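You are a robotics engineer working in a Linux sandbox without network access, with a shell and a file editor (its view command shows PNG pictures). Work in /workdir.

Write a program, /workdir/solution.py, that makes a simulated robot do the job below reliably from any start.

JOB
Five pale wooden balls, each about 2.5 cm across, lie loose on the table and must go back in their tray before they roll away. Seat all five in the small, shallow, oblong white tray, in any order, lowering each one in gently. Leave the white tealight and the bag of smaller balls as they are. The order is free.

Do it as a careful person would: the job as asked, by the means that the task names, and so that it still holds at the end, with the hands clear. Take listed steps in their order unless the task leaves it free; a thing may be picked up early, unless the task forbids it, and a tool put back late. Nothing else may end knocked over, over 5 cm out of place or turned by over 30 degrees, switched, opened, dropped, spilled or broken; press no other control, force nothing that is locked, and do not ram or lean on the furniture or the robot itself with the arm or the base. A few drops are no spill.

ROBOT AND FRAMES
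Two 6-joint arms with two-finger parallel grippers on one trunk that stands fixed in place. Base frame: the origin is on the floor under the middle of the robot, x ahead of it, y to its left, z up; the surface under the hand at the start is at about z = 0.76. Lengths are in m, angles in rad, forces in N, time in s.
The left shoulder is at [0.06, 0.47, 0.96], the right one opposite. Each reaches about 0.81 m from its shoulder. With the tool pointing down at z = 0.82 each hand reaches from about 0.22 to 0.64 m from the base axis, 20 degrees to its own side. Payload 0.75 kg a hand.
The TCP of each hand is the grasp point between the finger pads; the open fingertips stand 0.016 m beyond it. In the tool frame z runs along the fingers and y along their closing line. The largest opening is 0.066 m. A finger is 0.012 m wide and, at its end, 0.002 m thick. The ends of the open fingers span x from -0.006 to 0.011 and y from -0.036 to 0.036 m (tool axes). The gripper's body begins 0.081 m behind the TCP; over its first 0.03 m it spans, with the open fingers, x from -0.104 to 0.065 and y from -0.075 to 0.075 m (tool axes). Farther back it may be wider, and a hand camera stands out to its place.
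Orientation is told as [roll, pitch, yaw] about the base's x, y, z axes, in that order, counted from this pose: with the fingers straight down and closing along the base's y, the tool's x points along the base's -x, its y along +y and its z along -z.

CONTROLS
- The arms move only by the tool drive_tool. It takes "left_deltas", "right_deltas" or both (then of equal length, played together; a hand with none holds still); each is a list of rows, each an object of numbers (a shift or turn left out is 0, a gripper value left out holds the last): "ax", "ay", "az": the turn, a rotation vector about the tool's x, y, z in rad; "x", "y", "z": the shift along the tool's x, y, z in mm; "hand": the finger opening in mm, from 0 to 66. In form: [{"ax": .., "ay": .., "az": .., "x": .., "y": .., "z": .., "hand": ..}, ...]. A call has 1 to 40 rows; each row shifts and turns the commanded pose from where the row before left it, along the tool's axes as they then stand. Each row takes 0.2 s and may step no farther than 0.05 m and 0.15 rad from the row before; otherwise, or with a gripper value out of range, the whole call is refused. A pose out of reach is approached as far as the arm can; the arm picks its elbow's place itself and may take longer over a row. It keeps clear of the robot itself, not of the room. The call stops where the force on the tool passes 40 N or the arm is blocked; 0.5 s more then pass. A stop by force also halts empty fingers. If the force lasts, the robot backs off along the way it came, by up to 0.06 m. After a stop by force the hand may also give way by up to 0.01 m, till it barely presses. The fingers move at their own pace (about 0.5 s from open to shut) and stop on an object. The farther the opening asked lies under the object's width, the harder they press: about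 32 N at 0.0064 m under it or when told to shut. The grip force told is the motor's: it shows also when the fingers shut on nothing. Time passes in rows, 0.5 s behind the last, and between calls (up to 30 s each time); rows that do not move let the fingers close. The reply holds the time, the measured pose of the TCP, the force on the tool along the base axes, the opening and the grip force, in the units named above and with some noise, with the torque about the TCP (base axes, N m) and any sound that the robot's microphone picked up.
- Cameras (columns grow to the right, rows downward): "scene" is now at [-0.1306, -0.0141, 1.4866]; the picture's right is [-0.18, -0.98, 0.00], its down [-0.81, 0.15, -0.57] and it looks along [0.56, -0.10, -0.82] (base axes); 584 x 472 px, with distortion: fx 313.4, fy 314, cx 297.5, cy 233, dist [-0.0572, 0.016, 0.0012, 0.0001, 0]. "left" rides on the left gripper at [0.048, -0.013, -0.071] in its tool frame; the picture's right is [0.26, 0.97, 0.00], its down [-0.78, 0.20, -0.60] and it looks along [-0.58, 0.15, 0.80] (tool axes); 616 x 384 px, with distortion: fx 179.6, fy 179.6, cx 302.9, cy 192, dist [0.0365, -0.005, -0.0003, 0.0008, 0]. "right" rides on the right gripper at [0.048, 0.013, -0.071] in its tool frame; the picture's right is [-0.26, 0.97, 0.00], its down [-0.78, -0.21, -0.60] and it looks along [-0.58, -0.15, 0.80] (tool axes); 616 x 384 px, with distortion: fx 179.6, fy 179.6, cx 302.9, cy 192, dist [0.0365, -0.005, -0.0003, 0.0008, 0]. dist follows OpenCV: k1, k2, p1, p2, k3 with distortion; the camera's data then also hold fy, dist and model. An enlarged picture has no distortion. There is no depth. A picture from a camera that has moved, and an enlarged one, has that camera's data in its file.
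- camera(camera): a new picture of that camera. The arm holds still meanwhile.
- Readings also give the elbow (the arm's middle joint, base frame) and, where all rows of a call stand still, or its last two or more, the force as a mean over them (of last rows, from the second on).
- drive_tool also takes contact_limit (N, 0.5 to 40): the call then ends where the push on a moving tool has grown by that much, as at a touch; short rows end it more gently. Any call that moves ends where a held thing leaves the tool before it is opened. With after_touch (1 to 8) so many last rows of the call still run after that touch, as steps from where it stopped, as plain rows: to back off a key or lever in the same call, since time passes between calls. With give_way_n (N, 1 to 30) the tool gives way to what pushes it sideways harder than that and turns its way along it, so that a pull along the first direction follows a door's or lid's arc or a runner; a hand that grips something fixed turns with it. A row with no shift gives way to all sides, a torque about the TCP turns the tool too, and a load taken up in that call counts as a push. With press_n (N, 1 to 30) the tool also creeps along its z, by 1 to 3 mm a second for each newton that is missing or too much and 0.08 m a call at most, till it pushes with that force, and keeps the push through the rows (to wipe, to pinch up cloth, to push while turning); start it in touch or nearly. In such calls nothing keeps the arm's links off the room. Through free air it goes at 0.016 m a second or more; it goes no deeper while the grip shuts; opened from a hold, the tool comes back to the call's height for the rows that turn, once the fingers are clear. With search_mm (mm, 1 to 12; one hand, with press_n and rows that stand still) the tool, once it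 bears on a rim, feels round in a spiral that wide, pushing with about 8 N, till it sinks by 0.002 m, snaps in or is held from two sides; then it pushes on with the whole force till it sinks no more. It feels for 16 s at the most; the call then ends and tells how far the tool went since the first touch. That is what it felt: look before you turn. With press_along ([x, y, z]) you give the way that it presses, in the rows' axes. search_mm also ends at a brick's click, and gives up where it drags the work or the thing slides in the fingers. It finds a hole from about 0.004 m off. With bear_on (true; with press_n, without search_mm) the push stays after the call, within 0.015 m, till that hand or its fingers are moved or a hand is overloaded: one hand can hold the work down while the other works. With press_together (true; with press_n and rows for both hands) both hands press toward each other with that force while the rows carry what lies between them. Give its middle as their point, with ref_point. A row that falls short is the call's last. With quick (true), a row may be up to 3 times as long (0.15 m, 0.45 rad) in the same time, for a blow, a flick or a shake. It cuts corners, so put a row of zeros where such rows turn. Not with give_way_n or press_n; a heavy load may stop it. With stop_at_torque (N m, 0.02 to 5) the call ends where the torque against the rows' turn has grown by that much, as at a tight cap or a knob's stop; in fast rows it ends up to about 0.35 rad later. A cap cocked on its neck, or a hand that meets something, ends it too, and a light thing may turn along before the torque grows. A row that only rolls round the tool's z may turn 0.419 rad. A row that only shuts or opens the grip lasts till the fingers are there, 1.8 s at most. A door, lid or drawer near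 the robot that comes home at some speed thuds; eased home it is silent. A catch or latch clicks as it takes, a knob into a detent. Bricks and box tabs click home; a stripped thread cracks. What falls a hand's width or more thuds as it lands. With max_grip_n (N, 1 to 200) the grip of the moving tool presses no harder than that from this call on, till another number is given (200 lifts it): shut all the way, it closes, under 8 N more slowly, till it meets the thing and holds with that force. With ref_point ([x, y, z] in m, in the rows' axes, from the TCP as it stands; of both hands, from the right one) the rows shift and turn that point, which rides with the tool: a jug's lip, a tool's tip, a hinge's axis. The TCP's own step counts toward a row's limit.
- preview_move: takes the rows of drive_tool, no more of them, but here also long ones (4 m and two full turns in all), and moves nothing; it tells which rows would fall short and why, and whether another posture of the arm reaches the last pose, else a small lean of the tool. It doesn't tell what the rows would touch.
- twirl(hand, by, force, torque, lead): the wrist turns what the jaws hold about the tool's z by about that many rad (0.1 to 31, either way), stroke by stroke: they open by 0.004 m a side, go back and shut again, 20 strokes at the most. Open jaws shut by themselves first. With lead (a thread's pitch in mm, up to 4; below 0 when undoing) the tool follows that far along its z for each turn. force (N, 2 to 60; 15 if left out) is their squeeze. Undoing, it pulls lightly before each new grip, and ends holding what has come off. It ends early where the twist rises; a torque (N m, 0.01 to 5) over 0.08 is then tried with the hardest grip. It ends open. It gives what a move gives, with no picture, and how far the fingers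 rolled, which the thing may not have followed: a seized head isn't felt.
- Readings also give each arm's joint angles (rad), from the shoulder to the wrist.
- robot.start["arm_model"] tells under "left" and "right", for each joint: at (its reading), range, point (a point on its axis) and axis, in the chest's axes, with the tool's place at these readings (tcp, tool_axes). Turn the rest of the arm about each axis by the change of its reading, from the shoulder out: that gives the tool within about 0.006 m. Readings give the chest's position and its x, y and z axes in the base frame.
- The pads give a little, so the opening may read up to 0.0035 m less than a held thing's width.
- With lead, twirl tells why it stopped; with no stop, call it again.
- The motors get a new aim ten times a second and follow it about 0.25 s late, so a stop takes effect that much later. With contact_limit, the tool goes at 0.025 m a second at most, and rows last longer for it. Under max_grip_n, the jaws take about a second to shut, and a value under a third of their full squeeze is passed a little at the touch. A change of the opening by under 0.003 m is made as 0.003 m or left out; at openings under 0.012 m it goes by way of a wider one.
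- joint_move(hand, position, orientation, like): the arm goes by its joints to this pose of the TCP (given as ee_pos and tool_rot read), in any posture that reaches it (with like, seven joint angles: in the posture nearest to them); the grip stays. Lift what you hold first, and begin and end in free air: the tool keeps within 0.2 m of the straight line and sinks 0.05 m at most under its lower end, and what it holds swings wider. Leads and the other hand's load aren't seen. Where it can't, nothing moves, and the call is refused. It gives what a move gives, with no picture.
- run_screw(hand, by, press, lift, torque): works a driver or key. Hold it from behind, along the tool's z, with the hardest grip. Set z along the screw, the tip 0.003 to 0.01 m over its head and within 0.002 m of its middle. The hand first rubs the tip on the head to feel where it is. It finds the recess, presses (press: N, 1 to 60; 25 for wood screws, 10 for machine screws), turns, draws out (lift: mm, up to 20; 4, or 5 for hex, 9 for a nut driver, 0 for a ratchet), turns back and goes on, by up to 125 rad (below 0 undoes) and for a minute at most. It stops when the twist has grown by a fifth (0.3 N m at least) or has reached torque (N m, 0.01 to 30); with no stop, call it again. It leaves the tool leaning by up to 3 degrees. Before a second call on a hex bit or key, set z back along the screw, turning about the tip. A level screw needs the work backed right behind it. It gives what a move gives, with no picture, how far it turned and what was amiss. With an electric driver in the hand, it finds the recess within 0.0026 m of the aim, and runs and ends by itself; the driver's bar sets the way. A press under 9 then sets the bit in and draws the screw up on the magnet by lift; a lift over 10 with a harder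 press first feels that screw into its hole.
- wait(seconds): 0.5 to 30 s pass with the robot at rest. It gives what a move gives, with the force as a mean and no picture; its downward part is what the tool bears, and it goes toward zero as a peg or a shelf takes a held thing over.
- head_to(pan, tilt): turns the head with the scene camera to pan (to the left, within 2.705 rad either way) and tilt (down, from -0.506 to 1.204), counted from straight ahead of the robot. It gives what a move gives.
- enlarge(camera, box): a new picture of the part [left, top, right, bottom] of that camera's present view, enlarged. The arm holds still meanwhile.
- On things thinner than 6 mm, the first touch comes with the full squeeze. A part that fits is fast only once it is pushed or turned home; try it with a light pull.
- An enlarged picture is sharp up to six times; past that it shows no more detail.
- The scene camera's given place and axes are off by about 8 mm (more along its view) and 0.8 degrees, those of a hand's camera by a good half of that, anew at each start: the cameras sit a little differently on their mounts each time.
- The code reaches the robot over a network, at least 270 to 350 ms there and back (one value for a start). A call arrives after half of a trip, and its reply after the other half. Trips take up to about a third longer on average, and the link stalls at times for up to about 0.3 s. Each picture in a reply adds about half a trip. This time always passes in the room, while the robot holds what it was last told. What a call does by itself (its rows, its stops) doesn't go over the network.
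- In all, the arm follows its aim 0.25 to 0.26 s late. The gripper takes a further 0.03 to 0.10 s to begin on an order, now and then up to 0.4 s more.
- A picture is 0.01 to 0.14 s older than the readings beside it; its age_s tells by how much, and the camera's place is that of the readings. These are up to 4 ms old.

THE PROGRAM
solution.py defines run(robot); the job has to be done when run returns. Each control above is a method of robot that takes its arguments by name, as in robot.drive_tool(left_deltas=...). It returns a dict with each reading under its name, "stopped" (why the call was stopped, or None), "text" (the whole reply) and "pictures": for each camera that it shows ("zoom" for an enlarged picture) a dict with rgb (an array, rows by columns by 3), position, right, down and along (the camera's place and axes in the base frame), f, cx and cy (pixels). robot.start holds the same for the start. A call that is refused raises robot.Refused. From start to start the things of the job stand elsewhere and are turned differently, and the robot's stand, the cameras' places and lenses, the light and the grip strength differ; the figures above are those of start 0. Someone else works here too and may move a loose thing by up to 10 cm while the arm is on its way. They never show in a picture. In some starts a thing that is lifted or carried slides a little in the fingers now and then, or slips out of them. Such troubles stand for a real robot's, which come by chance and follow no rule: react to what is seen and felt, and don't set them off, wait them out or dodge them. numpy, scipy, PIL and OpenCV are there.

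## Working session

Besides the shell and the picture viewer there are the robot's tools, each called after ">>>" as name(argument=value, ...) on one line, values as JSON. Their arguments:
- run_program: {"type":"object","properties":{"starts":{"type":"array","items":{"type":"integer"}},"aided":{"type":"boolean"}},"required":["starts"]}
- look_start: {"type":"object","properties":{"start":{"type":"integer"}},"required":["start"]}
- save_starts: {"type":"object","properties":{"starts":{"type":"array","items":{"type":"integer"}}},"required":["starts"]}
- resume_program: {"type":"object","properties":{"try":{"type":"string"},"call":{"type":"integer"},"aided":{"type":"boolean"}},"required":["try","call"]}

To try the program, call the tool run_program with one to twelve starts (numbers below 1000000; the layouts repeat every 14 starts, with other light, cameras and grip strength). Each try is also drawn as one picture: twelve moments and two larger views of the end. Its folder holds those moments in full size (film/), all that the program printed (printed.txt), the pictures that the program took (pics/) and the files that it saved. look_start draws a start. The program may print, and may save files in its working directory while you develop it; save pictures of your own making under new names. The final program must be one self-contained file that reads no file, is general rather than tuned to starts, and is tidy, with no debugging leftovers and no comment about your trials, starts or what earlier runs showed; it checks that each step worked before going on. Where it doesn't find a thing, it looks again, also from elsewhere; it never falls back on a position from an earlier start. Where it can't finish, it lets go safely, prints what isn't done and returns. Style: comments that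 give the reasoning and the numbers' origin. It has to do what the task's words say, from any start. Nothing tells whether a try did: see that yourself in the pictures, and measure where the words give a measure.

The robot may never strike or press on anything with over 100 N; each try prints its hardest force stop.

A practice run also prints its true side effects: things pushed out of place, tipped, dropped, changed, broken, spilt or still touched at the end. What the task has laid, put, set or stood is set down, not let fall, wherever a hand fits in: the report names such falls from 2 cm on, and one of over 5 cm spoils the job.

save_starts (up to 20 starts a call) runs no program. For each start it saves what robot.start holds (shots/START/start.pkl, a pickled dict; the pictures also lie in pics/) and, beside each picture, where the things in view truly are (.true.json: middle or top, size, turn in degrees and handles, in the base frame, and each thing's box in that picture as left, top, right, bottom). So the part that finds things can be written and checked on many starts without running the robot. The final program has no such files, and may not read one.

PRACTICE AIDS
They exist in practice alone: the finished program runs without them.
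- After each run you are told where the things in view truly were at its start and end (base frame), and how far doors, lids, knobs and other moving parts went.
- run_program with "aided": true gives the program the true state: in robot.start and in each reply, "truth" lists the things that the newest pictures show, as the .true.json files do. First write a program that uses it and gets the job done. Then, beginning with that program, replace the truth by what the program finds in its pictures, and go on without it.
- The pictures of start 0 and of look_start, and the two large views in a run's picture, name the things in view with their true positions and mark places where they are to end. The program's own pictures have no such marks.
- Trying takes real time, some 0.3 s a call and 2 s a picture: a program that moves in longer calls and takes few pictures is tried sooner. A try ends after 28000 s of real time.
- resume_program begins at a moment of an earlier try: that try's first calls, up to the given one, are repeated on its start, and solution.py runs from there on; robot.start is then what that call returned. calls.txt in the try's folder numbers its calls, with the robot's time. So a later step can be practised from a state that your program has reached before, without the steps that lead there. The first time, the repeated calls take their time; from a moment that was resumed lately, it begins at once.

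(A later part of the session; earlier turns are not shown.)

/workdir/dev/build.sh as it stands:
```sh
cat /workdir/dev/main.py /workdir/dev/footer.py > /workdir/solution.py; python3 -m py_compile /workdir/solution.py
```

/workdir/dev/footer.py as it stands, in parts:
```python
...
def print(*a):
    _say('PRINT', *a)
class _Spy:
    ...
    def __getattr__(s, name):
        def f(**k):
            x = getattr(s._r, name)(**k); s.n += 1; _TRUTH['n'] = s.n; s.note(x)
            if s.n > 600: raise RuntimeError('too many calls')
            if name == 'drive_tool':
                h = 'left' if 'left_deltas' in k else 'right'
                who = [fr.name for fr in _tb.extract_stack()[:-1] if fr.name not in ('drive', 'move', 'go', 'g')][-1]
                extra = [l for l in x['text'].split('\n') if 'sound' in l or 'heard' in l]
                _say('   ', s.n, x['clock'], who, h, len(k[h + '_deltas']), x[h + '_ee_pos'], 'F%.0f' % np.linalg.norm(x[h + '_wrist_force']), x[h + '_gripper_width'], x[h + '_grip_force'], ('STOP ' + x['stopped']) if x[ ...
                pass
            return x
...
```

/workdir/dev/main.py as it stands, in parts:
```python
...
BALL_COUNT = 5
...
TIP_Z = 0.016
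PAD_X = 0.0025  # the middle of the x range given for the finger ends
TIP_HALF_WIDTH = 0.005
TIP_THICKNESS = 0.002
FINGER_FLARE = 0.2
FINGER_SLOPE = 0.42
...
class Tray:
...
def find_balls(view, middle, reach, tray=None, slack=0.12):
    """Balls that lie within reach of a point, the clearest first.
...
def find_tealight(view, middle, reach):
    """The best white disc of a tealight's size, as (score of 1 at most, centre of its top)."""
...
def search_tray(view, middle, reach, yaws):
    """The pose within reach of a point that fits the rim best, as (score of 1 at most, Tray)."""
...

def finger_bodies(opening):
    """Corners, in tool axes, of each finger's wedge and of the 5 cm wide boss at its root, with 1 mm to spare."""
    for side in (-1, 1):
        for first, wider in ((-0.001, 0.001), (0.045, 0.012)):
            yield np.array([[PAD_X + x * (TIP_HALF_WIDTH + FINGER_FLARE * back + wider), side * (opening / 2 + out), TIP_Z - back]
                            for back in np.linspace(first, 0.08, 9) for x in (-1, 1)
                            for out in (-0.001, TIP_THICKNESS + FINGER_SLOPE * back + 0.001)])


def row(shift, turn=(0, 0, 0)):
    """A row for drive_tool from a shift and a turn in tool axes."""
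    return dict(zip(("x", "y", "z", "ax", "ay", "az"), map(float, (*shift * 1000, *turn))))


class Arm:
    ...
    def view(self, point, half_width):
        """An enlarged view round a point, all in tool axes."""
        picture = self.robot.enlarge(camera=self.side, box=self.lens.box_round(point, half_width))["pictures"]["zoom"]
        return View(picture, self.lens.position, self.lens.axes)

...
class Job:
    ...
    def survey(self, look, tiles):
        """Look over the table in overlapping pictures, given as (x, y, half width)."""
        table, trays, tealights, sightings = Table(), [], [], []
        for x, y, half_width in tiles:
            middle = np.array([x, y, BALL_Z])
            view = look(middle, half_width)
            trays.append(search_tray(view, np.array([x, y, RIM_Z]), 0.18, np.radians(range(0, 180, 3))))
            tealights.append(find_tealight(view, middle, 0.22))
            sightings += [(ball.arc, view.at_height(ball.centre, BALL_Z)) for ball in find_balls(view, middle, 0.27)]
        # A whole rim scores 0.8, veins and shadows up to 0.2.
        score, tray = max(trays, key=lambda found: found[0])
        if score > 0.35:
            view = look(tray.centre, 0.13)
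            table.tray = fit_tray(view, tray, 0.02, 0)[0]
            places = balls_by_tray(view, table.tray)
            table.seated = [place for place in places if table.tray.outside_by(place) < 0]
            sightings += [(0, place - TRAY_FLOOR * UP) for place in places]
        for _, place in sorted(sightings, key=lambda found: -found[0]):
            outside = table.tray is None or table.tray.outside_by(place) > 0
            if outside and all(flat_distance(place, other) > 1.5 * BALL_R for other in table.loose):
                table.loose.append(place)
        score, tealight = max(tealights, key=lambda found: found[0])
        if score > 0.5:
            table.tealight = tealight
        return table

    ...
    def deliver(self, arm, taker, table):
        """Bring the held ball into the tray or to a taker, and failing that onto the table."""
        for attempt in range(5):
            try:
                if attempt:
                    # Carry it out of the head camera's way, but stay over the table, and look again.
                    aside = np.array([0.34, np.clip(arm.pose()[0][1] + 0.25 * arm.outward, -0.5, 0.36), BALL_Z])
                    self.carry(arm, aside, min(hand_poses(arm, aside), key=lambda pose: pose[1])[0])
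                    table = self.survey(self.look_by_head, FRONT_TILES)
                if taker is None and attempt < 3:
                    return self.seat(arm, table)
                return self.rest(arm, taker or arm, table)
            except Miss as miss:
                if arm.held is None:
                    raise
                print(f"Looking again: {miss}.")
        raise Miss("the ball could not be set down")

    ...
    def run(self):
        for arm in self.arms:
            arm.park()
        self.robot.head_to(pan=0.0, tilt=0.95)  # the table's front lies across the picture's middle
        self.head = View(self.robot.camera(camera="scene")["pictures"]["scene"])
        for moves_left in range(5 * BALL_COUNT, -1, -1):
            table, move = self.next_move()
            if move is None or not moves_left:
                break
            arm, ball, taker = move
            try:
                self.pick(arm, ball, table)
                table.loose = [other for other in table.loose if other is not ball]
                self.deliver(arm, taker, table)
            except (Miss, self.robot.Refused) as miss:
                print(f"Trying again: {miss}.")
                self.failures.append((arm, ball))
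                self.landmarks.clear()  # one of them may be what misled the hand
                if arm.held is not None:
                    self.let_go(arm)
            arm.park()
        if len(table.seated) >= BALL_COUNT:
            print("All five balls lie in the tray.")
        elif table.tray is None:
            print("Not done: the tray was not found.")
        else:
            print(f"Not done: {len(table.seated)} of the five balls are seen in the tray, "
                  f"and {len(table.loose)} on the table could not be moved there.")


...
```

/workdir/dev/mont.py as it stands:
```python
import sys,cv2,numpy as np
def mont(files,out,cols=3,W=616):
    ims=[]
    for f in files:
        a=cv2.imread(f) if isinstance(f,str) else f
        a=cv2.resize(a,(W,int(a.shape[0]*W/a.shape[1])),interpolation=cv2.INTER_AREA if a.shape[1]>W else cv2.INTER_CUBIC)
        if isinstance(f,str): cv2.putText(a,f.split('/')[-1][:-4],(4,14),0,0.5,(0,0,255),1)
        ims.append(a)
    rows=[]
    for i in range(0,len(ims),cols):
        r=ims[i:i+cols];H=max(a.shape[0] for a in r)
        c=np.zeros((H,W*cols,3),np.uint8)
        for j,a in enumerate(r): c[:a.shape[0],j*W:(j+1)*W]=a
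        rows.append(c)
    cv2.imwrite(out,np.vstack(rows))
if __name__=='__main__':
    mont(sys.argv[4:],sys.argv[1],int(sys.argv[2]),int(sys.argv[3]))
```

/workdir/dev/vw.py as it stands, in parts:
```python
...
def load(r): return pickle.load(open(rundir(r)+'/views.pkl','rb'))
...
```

View /workdir/tmp.png

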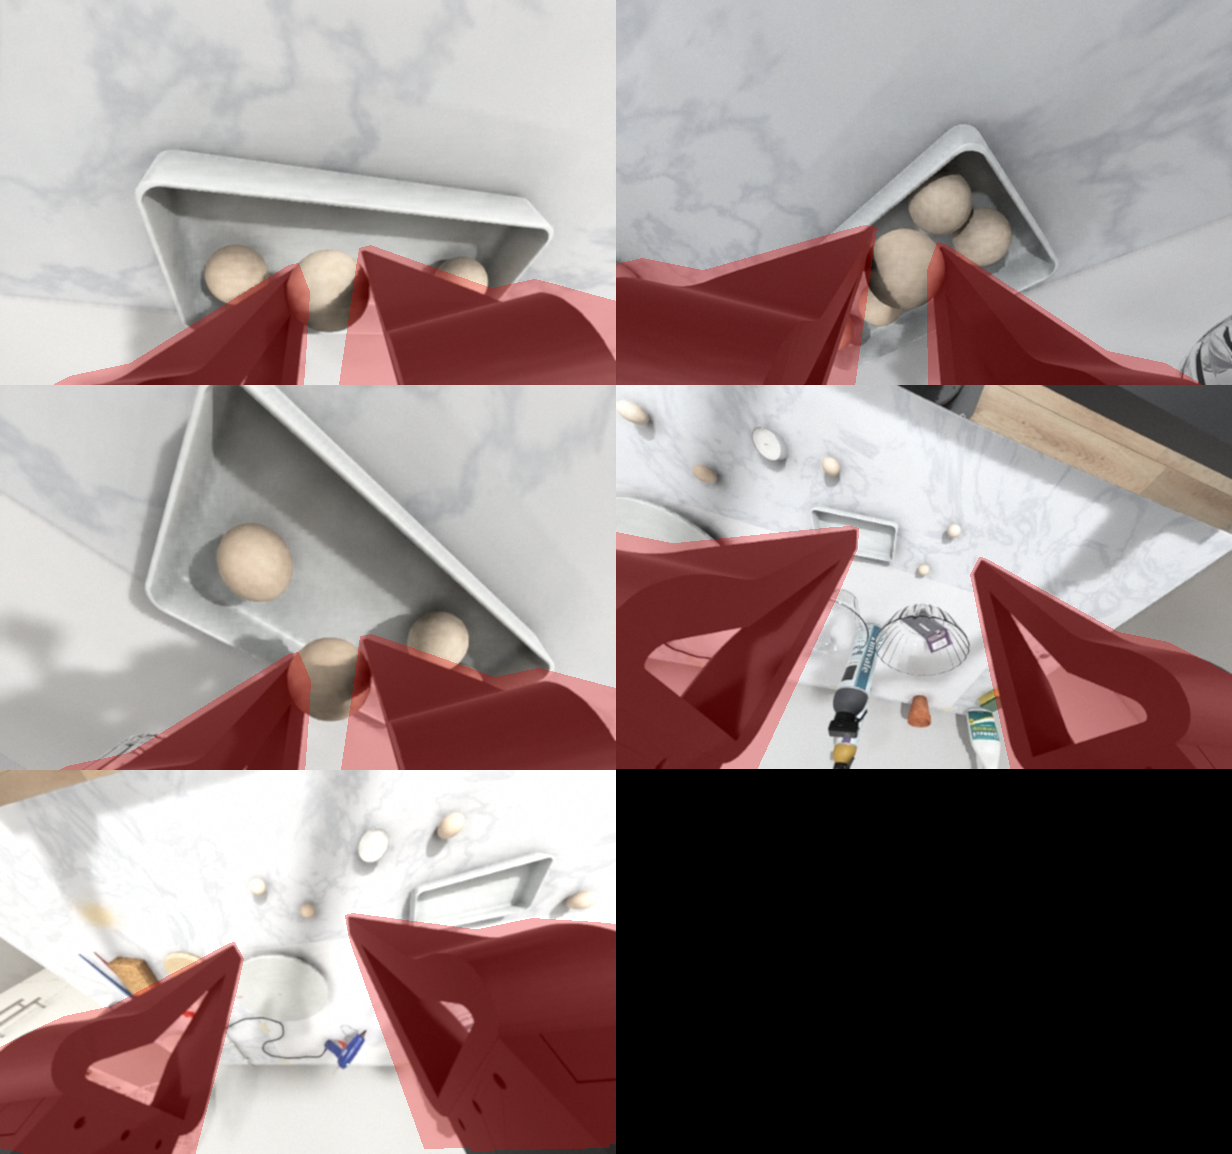

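```bash
cd /workdir/dev; python3 - <<'EOF'
s=open('main.py').read()
old=s[s.index("def finger_bodies(opening):"):s.index("def row(shift, turn=(0, 0, 0)):")]
new='''def finger_bodies(opening):
    """Corners in tool axes of each finger's wedge and of the boss at its root, with 1 mm to spare."""
    for side in (-1, 1):
        for begins, wider, inner in ((-0.001, 0.001, -0.001), (0.055, 0.005, 0.01)):
            yield np.array([[PAD_X + x * (TIP_HALF_WIDTH + FINGER_FLARE * back + wider),
                             side * (opening / 2 + out), TIP_Z - back]
                            for back in np.linspace(begins, 0.08, 9) for x in (-1, 1)
                            for out in (inner, TIP_THICKNESS + FINGER_SLOPE * back + 0.001)])


'''
s=s.replace(old,new); open('main.py','w').write(s)
EOF
cat > t16.py <<'EOF'
# replay recorded perception calls with the present code and compare
from vw import *
import time
V=load(sys.argv[1]); lo,hi=int(sys.argv[2]),int(sys.argv[3])
def T(x): return M.Tray(**x) if isinstance(x,dict) else x
for i in range(lo,min(hi,len(V))):
    rec=V[i]; v=view(rec); out=[]
    if rec['stack'][-2] not in ('survey',): continue
    for name,a,k,r in rec['calls']:
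        if name=='find_balls':
            n=M.find_balls(v,*[T(x) for x in a],**k)
            out.append(f"balls {[round(float(b['arc']),2) for b in r]} -> {[round(float(b.arc),2) for b in n]}")
        if name=='search_tray':
            n=M.search_tray(v,*a); out.append(f"tray {r[0]:.2f}->{n[0]:.2f}")
        if name=='find_tealight':
            n=M.find_tealight(v,*a); out.append(f"tea {r[0]:.2f}->{n[0]:.2f}")
    print(i,' | '.join(out))
EOF
time python3 t16.py 009_start5 0 125
```

```text
3 tray 0.17->0.23 | tea 0.69->0.70 | balls [1.0] -> [1.0]
4 tray 0.88->0.88 | tea 0.70->0.70 | balls [1.0, 1.0, 1.0] -> [1.0, 1.0, 1.0]
5 tray 0.80->0.80 | tea 1.00->1.00 | balls [1.0, 1.0, 0.76] -> [1.0, 1.0, 1.0]
6 tray 0.20->0.20 | tea 0.58->0.62 | balls [1.0, 0.82] -> [1.0, 1.0]
7 tray 0.95->0.97 | balls [1.0] -> [1.0]
19 tray 0.19->0.22 | tea 0.67->0.70 | balls [] -> []
20 tray 0.85->0.85 | tea 0.78->0.78 | balls [1.0, 1.0, 0.96] -> [1.0, 1.0, 0.96]
21 tray 0.80->0.80 | tea 1.00->1.00 | balls [1.0, 1.0, 1.0, 0.78] -> [1.0, 1.0, 1.0, 1.0]
22 tray 0.20->0.20 | tea 0.55->0.62 | balls [1.0, 0.82] -> [1.0, 1.0]
23 tray 0.97->0.97 | balls [1.0, 0.92] -> [1.0, 1.0]
35 tray 0.18->0.22 | tea 0.68->0.68 | balls [] -> []
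36 tray 0.88->0.93 | tea 0.61->0.69 | balls [1.0, 1.0, 1.0] -> [1.0, 1.0, 1.0]
37 tray 0.91->0.96 | tea 1.00->1.00 | balls [1.0, 1.0, 1.0, 0.78] -> [1.0, 1.0, 1.0, 1.0]
38 tray 0.20->0.20 | tea 0.56->0.63 | balls [1.0, 0.82] -> [1.0, 1.0]
39 tray 0.90->0.98 | balls [1.0, 1.0] -> [1.0, 1.0]
49 tray 0.17->0.22 | tea 0.67->0.70 | balls [] -> []
50 tray 0.79->0.92 | tea 0.66->0.68 | balls [1.0, 1.0, 0.81, 0.72] -> [1.0, 1.0, 1.0, 1.0]
51 tray 0.80->0.92 | tea 1.00->1.00 | balls [1.0, 0.83, 0.79, 0.74] -> [1.0, 1.0, 1.0, 1.0]
52 tray 0.20->0.20 | tea 0.58->0.64 | balls [0.85] -> [1.0]
53 tray 0.82->0.97 | balls [1.0, 0.83, 0.72] -> [1.0, 1.0, 0.99]
61 tray 0.18->0.22 | tea 0.67->0.69 | balls [] -> []
62 tray 0.79->0.93 | tea 0.67->0.69 | balls [1.0, 1.0, 0.82, 0.72] -> [1.0, 1.0, 1.0, 1.0]
63 tray 0.80->0.92 | tea 1.00->1.00 | balls [1.0, 0.82, 0.74] -> [1.0, 1.0, 1.0]
64 tray 0.16->0.33 | tea 0.55->0.75 | balls [] -> []
65 tray 0.80->0.97 | balls [1.0, 0.83, 0.72] -> [1.0, 1.0, 0.94]
67 tray 0.18->0.22 | tea 0.67->0.69 | balls [] -> []
68 tray 0.79->0.93 | tea 0.65->0.68 | balls [1.0, 1.0, 0.82, 0.72] -> [1.0, 1.0, 1.0, 1.0]
69 tray 0.80->0.92 | tea 1.00->1.00 | balls [1.0, 0.81, 0.74] -> [1.0, 1.0, 0.99]
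70 tray 0.17->0.35 | tea 0.55->0.82 | balls [] -> []
71 tray 0.80->0.97 | balls [1.0, 0.83, 0.72] -> [1.0, 1.0, 0.93]
73 tray 0.18->0.23 | tea 0.68->0.71 | balls [] -> []
74 tray 0.79->0.93 | tea 0.66->0.69 | balls [1.0, 1.0, 0.82, 0.72] -> [1.0, 1.0, 1.0, 0.99]
75 tray 0.80->0.92 | tea 1.00->1.00 | balls [1.0, 0.82, 0.74] -> [1.0, 1.0, 1.0]
76 tray 0.16->0.39 | tea 0.54->0.83 | balls [] -> []
77 tray 0.82->0.97 | balls [1.0, 0.83, 0.72] -> [1.0, 0.99, 0.93]
79 tray 0.18->0.22 | tea 0.66->0.69 | balls [] -> []
80 tray 0.78->0.92 | tea 0.66->0.69 | balls [1.0, 1.0, 0.82, 0.72] -> [1.0, 1.0, 1.0, 1.0]
81 tray 0.80->0.92 | tea 1.00->1.00 | balls [1.0, 0.82, 0.75, 0.74] -> [1.0, 1.0, 1.0, 0.99]
82 tray 0.20->0.20 | tea 0.57->0.63 | balls [0.88] -> [1.0]
83 tray 0.82->0.97 | balls [1.0, 0.83, 0.72] -> [1.0, 1.0, 0.93]
96 tray 0.18->0.23 | tea 0.69->0.69 | balls [] -> []
97 tray 0.73->0.92 | tea 0.78->0.78 | balls [1.0, 1.0, 1.0, 0.62] -> [1.0, 1.0, 1.0, 0.85]
98 tray 0.73->0.91 | tea 1.00->1.00 | balls [1.0, 1.0, 0.67] -> [1.0, 1.0, 0.86]
99 tray 0.20->0.20 | tea 0.57->0.65 | balls [] -> []
100 tray 0.76->0.95 | balls [1.0, 1.0, 0.68, 0.35] -> [1.0, 1.0, 0.86, 0.47]
108 tray 0.16->0.40 | tea 0.66->0.76 | balls [] -> []
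109 tray 0.73->0.92 | tea 0.79->0.79 | balls [1.0, 1.0, 0.6] -> [1.0, 1.0, 0.79]
110 tray 0.73->0.91 | tea 1.00->1.00 | balls [1.0, 1.0, 0.67] -> [1.0, 1.0, 0.85]
111 tray 0.20->0.20 | tea 0.58->0.66 | balls [] -> []
112 tray 0.77->0.95 | balls [1.0, 1.0, 0.67, 0.33] -> [1.0, 1.0, 0.79, 0.46]
114 tray 0.16->0.40 | tea 0.66->0.74 | balls [] -> []
115 tray 0.73->0.92 | tea 0.77->0.77 | balls [1.0, 1.0, 0.65] -> [1.0, 1.0, 0.83]
116 tray 0.73->0.91 | tea 1.00->1.00 | balls [1.0, 1.0, 0.67] -> [1.0, 1.0, 0.86]
117 tray 0.20->0.20 | tea 0.56->0.66 | balls [] -> []
118 tray 0.77->0.95 | balls [1.0, 1.0, 0.67, 0.33] -> [1.0, 1.0, 0.83, 0.44]
120 tray 0.16->0.41 | tea 0.67->0.74 | balls [] -> []
121 tray 0.73->0.92 | tea 0.79->0.79 | balls [1.0, 1.0] -> [1.0, 1.0, 0.79]
122 tray 0.72->0.91 | tea 1.00->1.00 | balls [1.0, 1.0, 0.72] -> [1.0, 1.0, 0.83]
123 tray 0.20->0.20 | tea 0.58->0.64 | balls [] -> []
124 tray 0.77->0.95 | balls [1.0, 1.0, 0.65, 0.38] -> [1.0, 1.0, 0.82, 0.5]
real	0m41.519s
user	0m42.172s
sys	0m2.962s
```

```bash
cd /workdir/dev; python3 - <<'EOF'
s=open('main.py').read()
s=s.replace('''        # A whole rim scores 0.8, veins and shadows up to 0.2.
        score, tray = max(trays, key=lambda found: found[0])
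        if score > 0.35:''','''        # A whole rim scores 0.9, veins and shadows 0.2, the edges of an arm up to 0.4.
        score, tray = max(trays, key=lambda found: found[0])
        if score > 0.5:''')
s=s.replace("for attempt in range(5):","for attempt in range(4):").replace("if taker is None and attempt < 3:","if taker is None and attempt < 2:")
s=s.replace("range(5 * BALL_COUNT, -1, -1)","range(4 * BALL_COUNT, -1, -1)")
open('main.py','w').write(s)
f=open('footer.py').read()
f=f.replace("s.n > 600","s.n > 520")
open('footer.py','w').write(f)
EOF
sh build.sh
```

```text
(no output)
```

>>> run_program(starts=[42,57,30,31,7,52], aided=true)

```text
start 42: the program ran to its end; ended at 367 s after 246 calls; force stops 0; side effects: none; picture: runs/010_start42/film.png
truly, at the start (base frame, m): large wooden ball middle [0.405, -0.022, 0.772], turned 171.0 degrees; ball tray middle [0.467, -0.144, 0.772], turned 102.0 degrees; large wooden ball middle [0.342, 0.213, 0.772], turned -72.0 degrees; large wooden ball middle [0.404, -0.352, 0.772], turned 118.0 degrees; large wooden ball middle [0.407, -0.421, 0.772], turned 95.0 degrees; large wooden ball middle [0.255, -0.09, 0.772], turned 32.0 degrees; tealight middle [0.285, -0.223, 0.768], turned -90.0 degrees; flared bowl middle [0.64, -0.01, 0.807], turned -90.0 degrees; black can trigger middle [0.721, 0.113, 0.96], turned to -0.0 degrees (shut 0.0, open 17.0); ribbed bowl middle [0.638, 0.202, 0.804], turned -90.0 degrees; turntable plate middle [0.628, -0.342, 0.782], turned to 0.0 degrees (shut 0.0, open 360.0); black spray paint can middle [0.726, 0.083, 0.874], turned -81.0 degrees; bag of wooden balls middle [0.646, 0.223, 0.776], its own corners [[0.58, 0.18, 0.774], [0.643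, 0.145, 0.77], [0.707, 0.253, 0.802], [0.643, 0.289, 0.805]], 86% lying open; round wooden plaque middle [0.55, -0.55, 0.766], turned -70.0 degrees
truly, at the end (base frame, m): large wooden ball middle [0.465, -0.138, 0.776], turned 146.0 degrees; ball tray middle [0.465, -0.14, 0.772], turned 101.0 degrees; large wooden ball middle [0.454, -0.179, 0.776], turned -134.0 degrees; large wooden ball middle [0.48, -0.194, 0.776], turned -162.0 degrees; large wooden ball middle [0.439, -0.125, 0.776], turned 107.0 degrees; large wooden ball middle [0.475, -0.162, 0.776], turned 22.0 degrees; round wooden plaque middle [0.55, -0.55, 0.766], turned -70.0 degrees; tealight middle [0.285, -0.223, 0.768], turned -90.0 degrees; sanding block middle [0.545, -0.685, 0.775], turned -15.0 degrees; turntable plate middle [0.628, -0.342, 0.782], turned to 0.0 degrees (shut 0.0, open 360.0); outlet switch middle [0.672, -0.61, 0.798], turned to 14.0 degrees (shut -14.0, open 14.0)
truly, parts that move: black can trigger turns from 0 (shut) to 17 (open) degrees: -0 at the start, -0 to -0 on the way, -0 at the end; turntable plate turns from 0 (shut) to 360 (open) degrees: 0 at the start, 0 to 0 on the way, 0 at the end; outlet switch turns from -14 (shut) to 14 (open) degrees: 14 at the start, 14 to 14 on the way, 14 at the end; wire stand turns from 0 (shut) to 60 (open) degrees: -0 at the start, -0 to -0 on the way, -0 at the end; glue gun trigger turns from 0 (shut) to 18 (open) degrees: -0 at the start, -0 to -0 on the way, -0 at the end; loaded glue stick slides from 0 (shut) to 100 (open) mm: 30 at the start, 30 to 30 on the way, 30 at the end
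All five balls lie in the tray.

start 57: the program ran to its end; ended at 301 s after 199 calls; force stops 0; side effects: none; picture: runs/010_start57/film.png
truly, at the start (base frame, m): large wooden ball middle [0.377, -0.021, 0.772], turned 42.0 degrees; ball tray middle [0.436, -0.243, 0.772], turned -2.0 degrees; large wooden ball middle [0.405, 0.07, 0.772], turned 22.0 degrees; large wooden ball middle [0.397, -0.463, 0.772], turned 0.0 degrees; large wooden ball middle [0.289, -0.397, 0.772], turned 19.0 degrees; large wooden ball middle [0.405, -0.106, 0.772], turned -51.0 degrees; tealight middle [0.356, -0.34, 0.768], turned -90.0 degrees; ribbed bowl middle [0.638, 0.002, 0.804], turned -90.0 degrees; bag of wooden balls middle [0.646, 0.022, 0.776], its own corners [[0.58, -0.02, 0.774], [0.643, -0.055, 0.77], [0.707, 0.053, 0.802], [0.643, 0.089, 0.805]], 86% lying open; flared bowl middle [0.64, -0.21, 0.807], turned -90.0 degrees; black can trigger middle [0.721, -0.087, 0.96], turned to -0.0 degrees (shut 0.0, open 17.0)
truly, at the end (base frame, m): large wooden ball middle [0.489, -0.242, 0.776], turned 8.0 degrees; ball tray middle [0.432, -0.237, 0.772], turned -3.0 degrees; large wooden ball middle [0.43, -0.255, 0.776], turned 57.0 degrees; large wooden ball middle [0.411, -0.231, 0.776], turned 45.0 degrees; large wooden ball middle [0.47, -0.222, 0.776], turned -5.0 degrees; large wooden ball middle [0.382, -0.237, 0.776], turned -99.0 degrees; tealight middle [0.356, -0.34, 0.768], turned -90.0 degrees; turntable plate middle [0.628, -0.542, 0.782], turned to 0.0 degrees (shut 0.0, open 360.0); round wooden plaque middle [0.55, -0.75, 0.766], turned -70.0 degrees
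truly, parts that move: black can trigger turns from 0 (shut) to 17 (open) degrees: -0 at the start, -0 to -0 on the way, -0 at the end; turntable plate turns from 0 (shut) to 360 (open) degrees: 0 at the start, 0 to 0 on the way, 0 at the end; wire stand turns from 0 (shut) to 60 (open) degrees: -0 at the start, -0 to -0 on the way, -0 at the end; glue gun trigger turns from 0 (shut) to 18 (open) degrees: -0 at the start, -0 to -0 on the way, -0 at the end
All five balls lie in the tray.

start 30: the program ran to its end; ended at 350 s after 233 calls; force stops 0; side effects: none; picture: runs/010_start30/film.png
truly, at the start (base frame, m): large wooden ball middle [0.471, 0.112, 0.772], turned 26.0 degrees; ball tray middle [0.421, -0.072, 0.772], turned 85.0 degrees; large wooden ball middle [0.257, 0.109, 0.772], turned 146.0 degrees; large wooden ball middle [0.471, -0.282, 0.772], turned -48.0 degrees; large wooden ball middle [0.372, -0.188, 0.772], turned 99.0 degrees; large wooden ball middle [0.302, -0.027, 0.772], turned 114.0 degrees; tealight middle [0.285, -0.165, 0.768], turned -90.0 degrees; ribbed bowl middle [0.638, 0.002, 0.804], turned -90.0 degrees; flared bowl middle [0.64, -0.21, 0.807], turned -90.0 degrees; bag of wooden balls middle [0.646, 0.022, 0.776], its own corners [[0.58, -0.02, 0.774], [0.643, -0.055, 0.77], [0.707, 0.053, 0.802], [0.643, 0.089, 0.805]], 86% lying open; black can trigger middle [0.721, -0.087, 0.96], turned to -0.0 degrees (shut 0.0, open 17.0)
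truly, at the end (base frame, m): large wooden ball middle [0.448, -0.041, 0.776], turned -64.0 degrees; ball tray middle [0.425, -0.075, 0.772], turned 85.0 degrees; large wooden ball middle [0.419, -0.05, 0.776], turned 111.0 degrees; large wooden ball middle [0.428, -0.02, 0.776], turned 19.0 degrees; large wooden ball middle [0.43, -0.091, 0.776], turned 106.0 degrees; large wooden ball middle [0.421, -0.122, 0.776], turned 133.0 degrees; tealight middle [0.285, -0.165, 0.768], turned -90.0 degrees; turntable plate middle [0.628, -0.542, 0.782], turned to 0.0 degrees (shut 0.0, open 360.0); round wooden plaque middle [0.55, -0.75, 0.766], turned -70.0 degrees
truly, parts that move: black can trigger turns from 0 (shut) to 17 (open) degrees: -0 at the start, -0 to -0 on the way, -0 at the end; turntable plate turns from 0 (shut) to 360 (open) degrees: 0 at the start, 0 to 0 on the way, 0 at the end; wire stand turns from 0 (shut) to 60 (open) degrees: -0 at the start, -0 to -0 on the way, -0 at the end
All five balls lie in the tray.

start 31: the program ran to its end; ended at 311 s after 201 calls; force stops 0; side effects: none; picture: runs/010_start31/film.png
truly, at the start (base frame, m): large wooden ball middle [0.286, 0.111, 0.772], turned -106.0 degrees; ball tray middle [0.41, -0.044, 0.772], turned -110.0 degrees; large wooden ball middle [0.375, 0.251, 0.772], turned -173.0 degrees; large wooden ball middle [0.336, -0.314, 0.772], turned 91.0 degrees; large wooden ball middle [0.424, -0.363, 0.772], turned 0.0 degrees; large wooden ball middle [0.318, 0.157, 0.772], turned -50.0 degrees; tealight middle [0.285, -0.166, 0.768], turned -90.0 degrees; flared bowl middle [0.64, -0.21, 0.807], turned -90.0 degrees; black can trigger middle [0.721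, -0.087, 0.96], turned to -0.0 degrees (shut 0.0, open 17.0); black spray paint can middle [0.726, -0.118, 0.874], turned -81.0 degrees; ribbed bowl middle [0.638, 0.002, 0.804], turned -90.0 degrees; bag of wooden balls middle [0.646, 0.022, 0.776], its own corners [[0.58, -0.02, 0.774], [0.643, -0.055, 0.77], [0.707, 0.053, 0.802], [0.643, 0.089, 0.805]], 86% lying open
truly, at the end (base frame, m): large wooden ball middle [0.403, -0.007, 0.776], turned -73.0 degrees; ball tray middle [0.412, -0.039, 0.772], turned -110.0 degrees; large wooden ball middle [0.422, -0.026, 0.776], turned 154.0 degrees; large wooden ball middle [0.423, -0.057, 0.776], turned 144.0 degrees; large wooden ball middle [0.439, 0.005, 0.776], turned 11.0 degrees; large wooden ball middle [0.391, -0.051, 0.776], turned -19.0 degrees; tealight middle [0.285, -0.166, 0.768], turned -90.0 degrees; turntable plate middle [0.628, -0.542, 0.782], turned to 0.0 degrees (shut 0.0, open 360.0); round wooden plaque middle [0.55, -0.75, 0.766], turned -70.0 degrees
truly, parts that move: black can trigger turns from 0 (shut) to 17 (open) degrees: -0 at the start, -0 to -0 on the way, -0 at the end; turntable plate turns from 0 (shut) to 360 (open) degrees: 0 at the start, 0 to 0 on the way, 0 at the end; wire stand turns from 0 (shut) to 60 (open) degrees: -0 at the start, -0 to -0 on the way, -0 at the end
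All five balls lie in the tray.

start 7: the program ran to its end; ended at 344 s after 228 calls; force stops 0; side effects: none; picture: runs/010_start7/film.png
truly, at the start (base frame, m): large wooden ball middle [0.471, -0.053, 0.772], turned 105.0 degrees; ball tray middle [0.409, -0.139, 0.772], turned 14.0 degrees; large wooden ball middle [0.452, 0.164, 0.772], turned -38.0 degrees; large wooden ball middle [0.492, -0.307, 0.772], turned 54.0 degrees; large wooden ball middle [0.352, -0.405, 0.772], turned -42.0 degrees; large wooden ball middle [0.327, 0.037, 0.772], turned 47.0 degrees; tealight middle [0.349, -0.24, 0.768], turned -90.0 degrees; ribbed bowl middle [0.638, 0.102, 0.804], turned -90.0 degrees; flared bowl middle [0.64, -0.11, 0.807], turned -90.0 degrees; turntable plate middle [0.628, -0.442, 0.782], turned to 0.0 degrees (shut 0.0, open 360.0); bag of wooden balls middle [0.646, 0.122, 0.776], its own corners [[0.58, 0.08, 0.774], [0.643, 0.045, 0.77], [0.707, 0.153, 0.802], [0.643, 0.189, 0.805]], 86% lying open; black can trigger middle [0.721, 0.013, 0.96], turned to -0.0 degrees (shut 0.0, open 17.0); black spray paint can middle [0.726, -0.018, 0.874], turned -81.0 degrees; round wooden plaque middle [0.55, -0.65, 0.766], turned -70.0 degrees
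truly, at the end (base frame, m): large wooden ball middle [0.392, -0.146, 0.776], turned 103.0 degrees; ball tray middle [0.414, -0.14, 0.772], turned 14.0 degrees; large wooden ball middle [0.421, -0.121, 0.776], turned -15.0 degrees; large wooden ball middle [0.46, -0.125, 0.776], turned 62.0 degrees; large wooden ball middle [0.439, -0.141, 0.776], turned 18.0 degrees; large wooden ball middle [0.363, -0.148, 0.776], turned 14.0 degrees; tealight middle [0.349, -0.24, 0.768], turned -90.0 degrees; round wooden plaque middle [0.55, -0.65, 0.766], turned -70.0 degrees; turntable plate middle [0.628, -0.442, 0.782], turned to 0.0 degrees (shut 0.0, open 360.0); sanding block middle [0.545, -0.785, 0.775], turned -15.0 degrees
truly, parts that move: turntable plate turns from 0 (shut) to 360 (open) degrees: 0 at the start, 0 to 0 on the way, 0 at the end; black can trigger turns from 0 (shut) to 17 (open) degrees: -0 at the start, -0 to -0 on the way, -0 at the end; wire stand turns from 0 (shut) to 60 (open) degrees: -0 at the start, -0 to -0 on the way, -0 at the end; glue gun trigger turns from 0 (shut) to 18 (open) degrees: -0 at the start, -0 to -0 on the way, -0 at the end; loaded glue stick slides from 0 (shut) to 100 (open) mm: 30 at the start, 30 to 30 on the way, 30 at the end; outlet switch turns from -14 (shut) to 14 (open) degrees: 14 at the start, 14 to 14 on the way, 14 at the end
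All five balls lie in the tray.

start 52: the program ran to its end; ended at 442 s after 289 calls; force stops 0; side effects: none; picture: runs/010_start52/film.png
truly, at the start (base frame, m): large wooden ball middle [0.362, 0.252, 0.772], turned 140.0 degrees; ball tray middle [0.399, 0.138, 0.772], turned -53.0 degrees; large wooden ball middle [0.423, 0.297, 0.772], turned -159.0 degrees; large wooden ball middle [0.488, -0.114, 0.772], turned -177.0 degrees; large wooden ball middle [0.366, -0.173, 0.772], turned 112.0 degrees; large wooden ball middle [0.295, -0.013, 0.772], turned 144.0 degrees; tealight middle [0.285, -0.098, 0.768], turned -90.0 degrees; flared bowl middle [0.64, -0.11, 0.807], turned -90.0 degrees; black can trigger middle [0.721, 0.013, 0.96], turned to -0.0 degrees (shut 0.0, open 17.0); ribbed bowl middle [0.638, 0.102, 0.804], turned -90.0 degrees; black spray paint can middle [0.726, -0.018, 0.874], turned -81.0 degrees; bag of wooden balls middle [0.646, 0.122, 0.776], its own corners [[0.58, 0.08, 0.774], [0.643, 0.045, 0.77], [0.707, 0.153, 0.802], [0.643, 0.189, 0.805]], 86% lying open
truly, at the end (base frame, m): large wooden ball middle [0.437, 0.094, 0.776], turned 121.0 degrees; ball tray middle [0.399, 0.131, 0.772], turned -53.0 degrees; large wooden ball middle [0.368, 0.171, 0.776], turned -178.0 degrees; large wooden ball middle [0.415, 0.079, 0.776], turned -59.0 degrees; large wooden ball middle [0.387, 0.147, 0.776], turned 136.0 degrees; large wooden ball middle [0.414, 0.112, 0.776], turned 163.0 degrees; round wooden plaque middle [0.55, -0.65, 0.766], turned -70.0 degrees; turntable plate middle [0.628, -0.442, 0.782], turned to 0.0 degrees (shut 0.0, open 360.0); sanding block middle [0.545, -0.785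, 0.775], turned -15.0 degrees
truly, parts that move: black can trigger turns from 0 (shut) to 17 (open) degrees: -0 at the start, -0 to -0 on the way, -0 at the end; turntable plate turns from 0 (shut) to 360 (open) degrees: 0 at the start, 0 to 0 on the way, 0 at the end; wire stand turns from 0 (shut) to 60 (open) degrees: -0 at the start, -0 to -0 on the way, -0 at the end
Looking again: something is in the way under the ball.
All five balls lie in the tray.
```

```bash
cd /workdir; rm -rf runs/*/pics; cat > dev/lg.sh <<'EOF'
grep -E "${2:-sight_tray|^lower|choose|PRINT|learn_twist|^survey|calibrate \[|STOP|sound|heard}" /workdir/runs/$1/log.txt | cut -c1-${3:-260}
EOF
sh dev/lg.sh 010_start52
```

```text
survey [v7] tray ([393.8, 128.7], 127.9) loose [[357.0, 240.4], [416.4, 285.0], [295.2, -20.7], [367.9, -178.1], [487.7, -118.7]] seated [] tea [ 0.288 -0.105  0.775]
choose [v7] ('left', [357.0, 240.4, 772.5], None)
calibrate [v9] ('left', True, [49.0, -7.2, -76.9])
learn_twist [v12] [ 2.6 -2.4 -5.2]
sight_tray [v16] [ True  True] vs expected [-3.7, -2.8, 0.3] -3.7 err [-4.0, -2.2, -0.2] -2.7 ev [(15, 1.0), (0, 0), (11, 0.99), (10, 1.0)] balls []
sight_tray [v17] [False  True] vs expected [3.4, 1.9, 0.4] 0.3 err [-0.6, -0.2, 0.2] -2.5 ev [(0, 0), (0, 0), (16, 0.99), (21, 1.0)] balls []
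lower [v18] at [427.7, 95.2, 775.5] lean 10 roll 3
survey [v23] tray ([391.1, 126.2], 127.7) loose [[416.4, 285.1], [295.2, -20.7], [367.9, -178.2], [487.7, -118.7]] seated [[-51.1, -4.4]] tea [ 0.288 -0.106  0.775]
choose [v23] ('left', [416.4, 285.1, 772.5], None)
learn_twist [v26] [ 2.7 -1.4 -7. ]
sight_tray [v30] [ True  True] vs expected [-2.0, -1.0, 0.0] -5.6 err [-5.7, -2.7, -1.1] -4.9 ev [(15, 1.0), (0, 0), (11, 1.0), (11, 0.69)] balls [[-52.4, -6.1]]
sight_tray [v31] [ True  True] vs expected [0.1, 0.7, 0.1] 1.3 err [-5.6, -2.0, -1.0] -3.6 ev [(15, 1.0), (0, 0), (9, 1.0), (11, 0.97)] balls []
lower [v32] at [361.7, 176.4, 774.9] lean 5 roll -0
survey [v37] tray ([391.3, 126.8], 127.6) loose [[295.2, -20.7], [367.9, -178.2], [487.7, -118.7]] seated [[-51.3, -4.0], [52.2, -0.6]] tea [ 0.288 -0.106  0.775]
choose [v37] ('left', [295.2, -20.7, 772.5], None)
learn_twist [v40] [ 1.7 -2.4 -7.7]
sight_tray [v44] [ True  True] vs expected [-0.4, -1.3, 0.1] -4.0 err [-5.9, -4.5, 1.1] -3.4 ev [(15, 1.0), (4, -0.3), (11, 1.0), (11, 0.86)] balls [[52.2, -0.2], [-54.8, -1.9]]
sight_tray [v45] [False  True] vs expected [5.5, -0.2, -0.3] -0.9 err [-0.5, -4.7, 0.8] -4.3 ev [(0, 0), (3, 0.95), (18, 1.0), (23, 0.99)] balls [[55.3, -0.3]]
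lower [v46] at [406.7, 113.8, 777.0] lean 10 roll 0
survey [v51] tray ([393.1, 122.1], 127.2) loose [[367.9, -178.2], [487.7, -118.8]] seated [[-21.7, -2.9], [52.7, -1.7], [-50.6, -5.6]] tea [ 0.288 -0.106  0.775]
choose [v51] ('right', [367.9, -178.2, 772.5], 'left')
calibrate [v53] ('right', True, [41.9, 12.7, -66.4])
learn_twist [v56] [0.9 2.4 0.9]
lower [v60] at [356.9, 12.9, 770.9] lean 10 roll -0
survey [v65] tray ([393.0, 122.1], 127.2) loose [[358.7, -2.2], [487.8, -118.7]] seated [[52.6, -1.7], [-21.7, -2.9], [-50.6, -5.6]] tea [ 0.288 -0.106  0.775]
choose [v65] ('left', [358.7, -2.2, 772.5], None)
learn_twist [v68] [ 1.7 -2.4 -4.4]
sight_tray [v72] [ True  True] vs expected [3.3, -0.0, 1.1] -1.7 err [-2.5, -2.8, 2.2] -0.5 ev [(15, 1.0), (4, 0.46), (10, 1.0), (9, 0.99)] balls [[54.2, -1.1], [-51.6, -5.0]]
sight_tray [v73] [ True  True] vs expected [0.6, 0.4, 0.2] 0.4 err [-1.8, -2.4, 2.4] -0.2 ev [(15, 1.0), (7, 0.52), (16, 0.99), (17, 0.92)] balls [[54.4, -0.9], [-51.1, -3.7]]
lower [v74] at [382.1, 148.0, 777.1] lean 10 roll 0
survey [v79] tray ([394.6, 122.6], 127.1) loose [[487.7, -118.7]] seated [[-22.2, -0.7], [21.9, -0.3], [-51.1, -3.5], [52.0, 0.5]] tea [ 0.288 -0.106  0.775]
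choose [v79] ('right', [487.7, -118.7, 772.5], 'left')
learn_twist [v82] [1.6 2.  3. ]
lower [v86] at [356.9, -7.1, 771.1] lean 10 roll 0
survey [v91] tray ([394.6, 122.6], 127.1) loose [[361.4, -21.7]] seated [[-22.2, -0.7], [21.9, -0.3], [-51.2, -3.4], [52.0, 0.7]] tea [ 0.288 -0.106  0.775]
choose [v91] ('left', [361.4, -21.7, 772.5], None)
learn_twist [v94] [ 1.1 -2.7 -5.4]
sight_tray [v101] [ True  True] vs expected [-0.3, -0.2, -0.0] -4.0 err [-3.2, -3.6, 1.7] -2.9 ev [(15, 0.99), (7, 0.85), (6, 0.96), (34, 0.36)] balls [[53.4, 2.0], [-51.4, -3.8], [22.9, 0.5]]
sight_tray [v102] [ True  True] vs expected [2.4, 1.9, 0.6] 1.0 err [-0.8, -1.7, 2.2] -1.9 ev [(0, 0), (13, 0.96), (14, 0.99), (13, 0.99)] balls [[-50.9, -1.8], [22.2, 1.2], [-21.7, 0.9], [52.7, 1.1]]
PRINT Looking again: something is in the way under the ball.
survey [v108] tray ([394.6, 122.6], 127.1) loose [] seated [[-22.2, -1.0], [51.9, 0.4], [-50.4, -9.0], [21.9, -0.3]] tea [ 0.288 -0.106  0.775]
sight_tray [v109] [ True  True] vs expected [0.8, 1.0, -0.5] -2.2 err [-2.5, -2.6, 1.2] -1.1 ev [(7, 0.99), (15, 0.99), (34, 1.0), (2, 0.98)] balls [[-50.2, -9.0], [-20.9, -1.1], [53.8, 0.2], [23.8, -0.7]]
sight_tray [v110] [ True  True] vs expected [0.5, 1.3, 0.1] -0.7 err [-2.0, -1.3, 1.4] -1.8 ev [(2, 0.31), (6, 1.0), (34, 1.0), (8, 0.81)] balls []
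lower [v111] at [407.9, 84.1, 777.7] lean 10 roll -10
survey [v116] tray ([394.5, 121.8], 127.5) loose [] seated [[-24.5, -1.5], [19.9, -1.0], [50.0, -0.2], [-52.8, -9.3], [-51.5, 17.1]] tea [ 0.288 -0.106  0.775]
PRINT All five balls lie in the tray.
```

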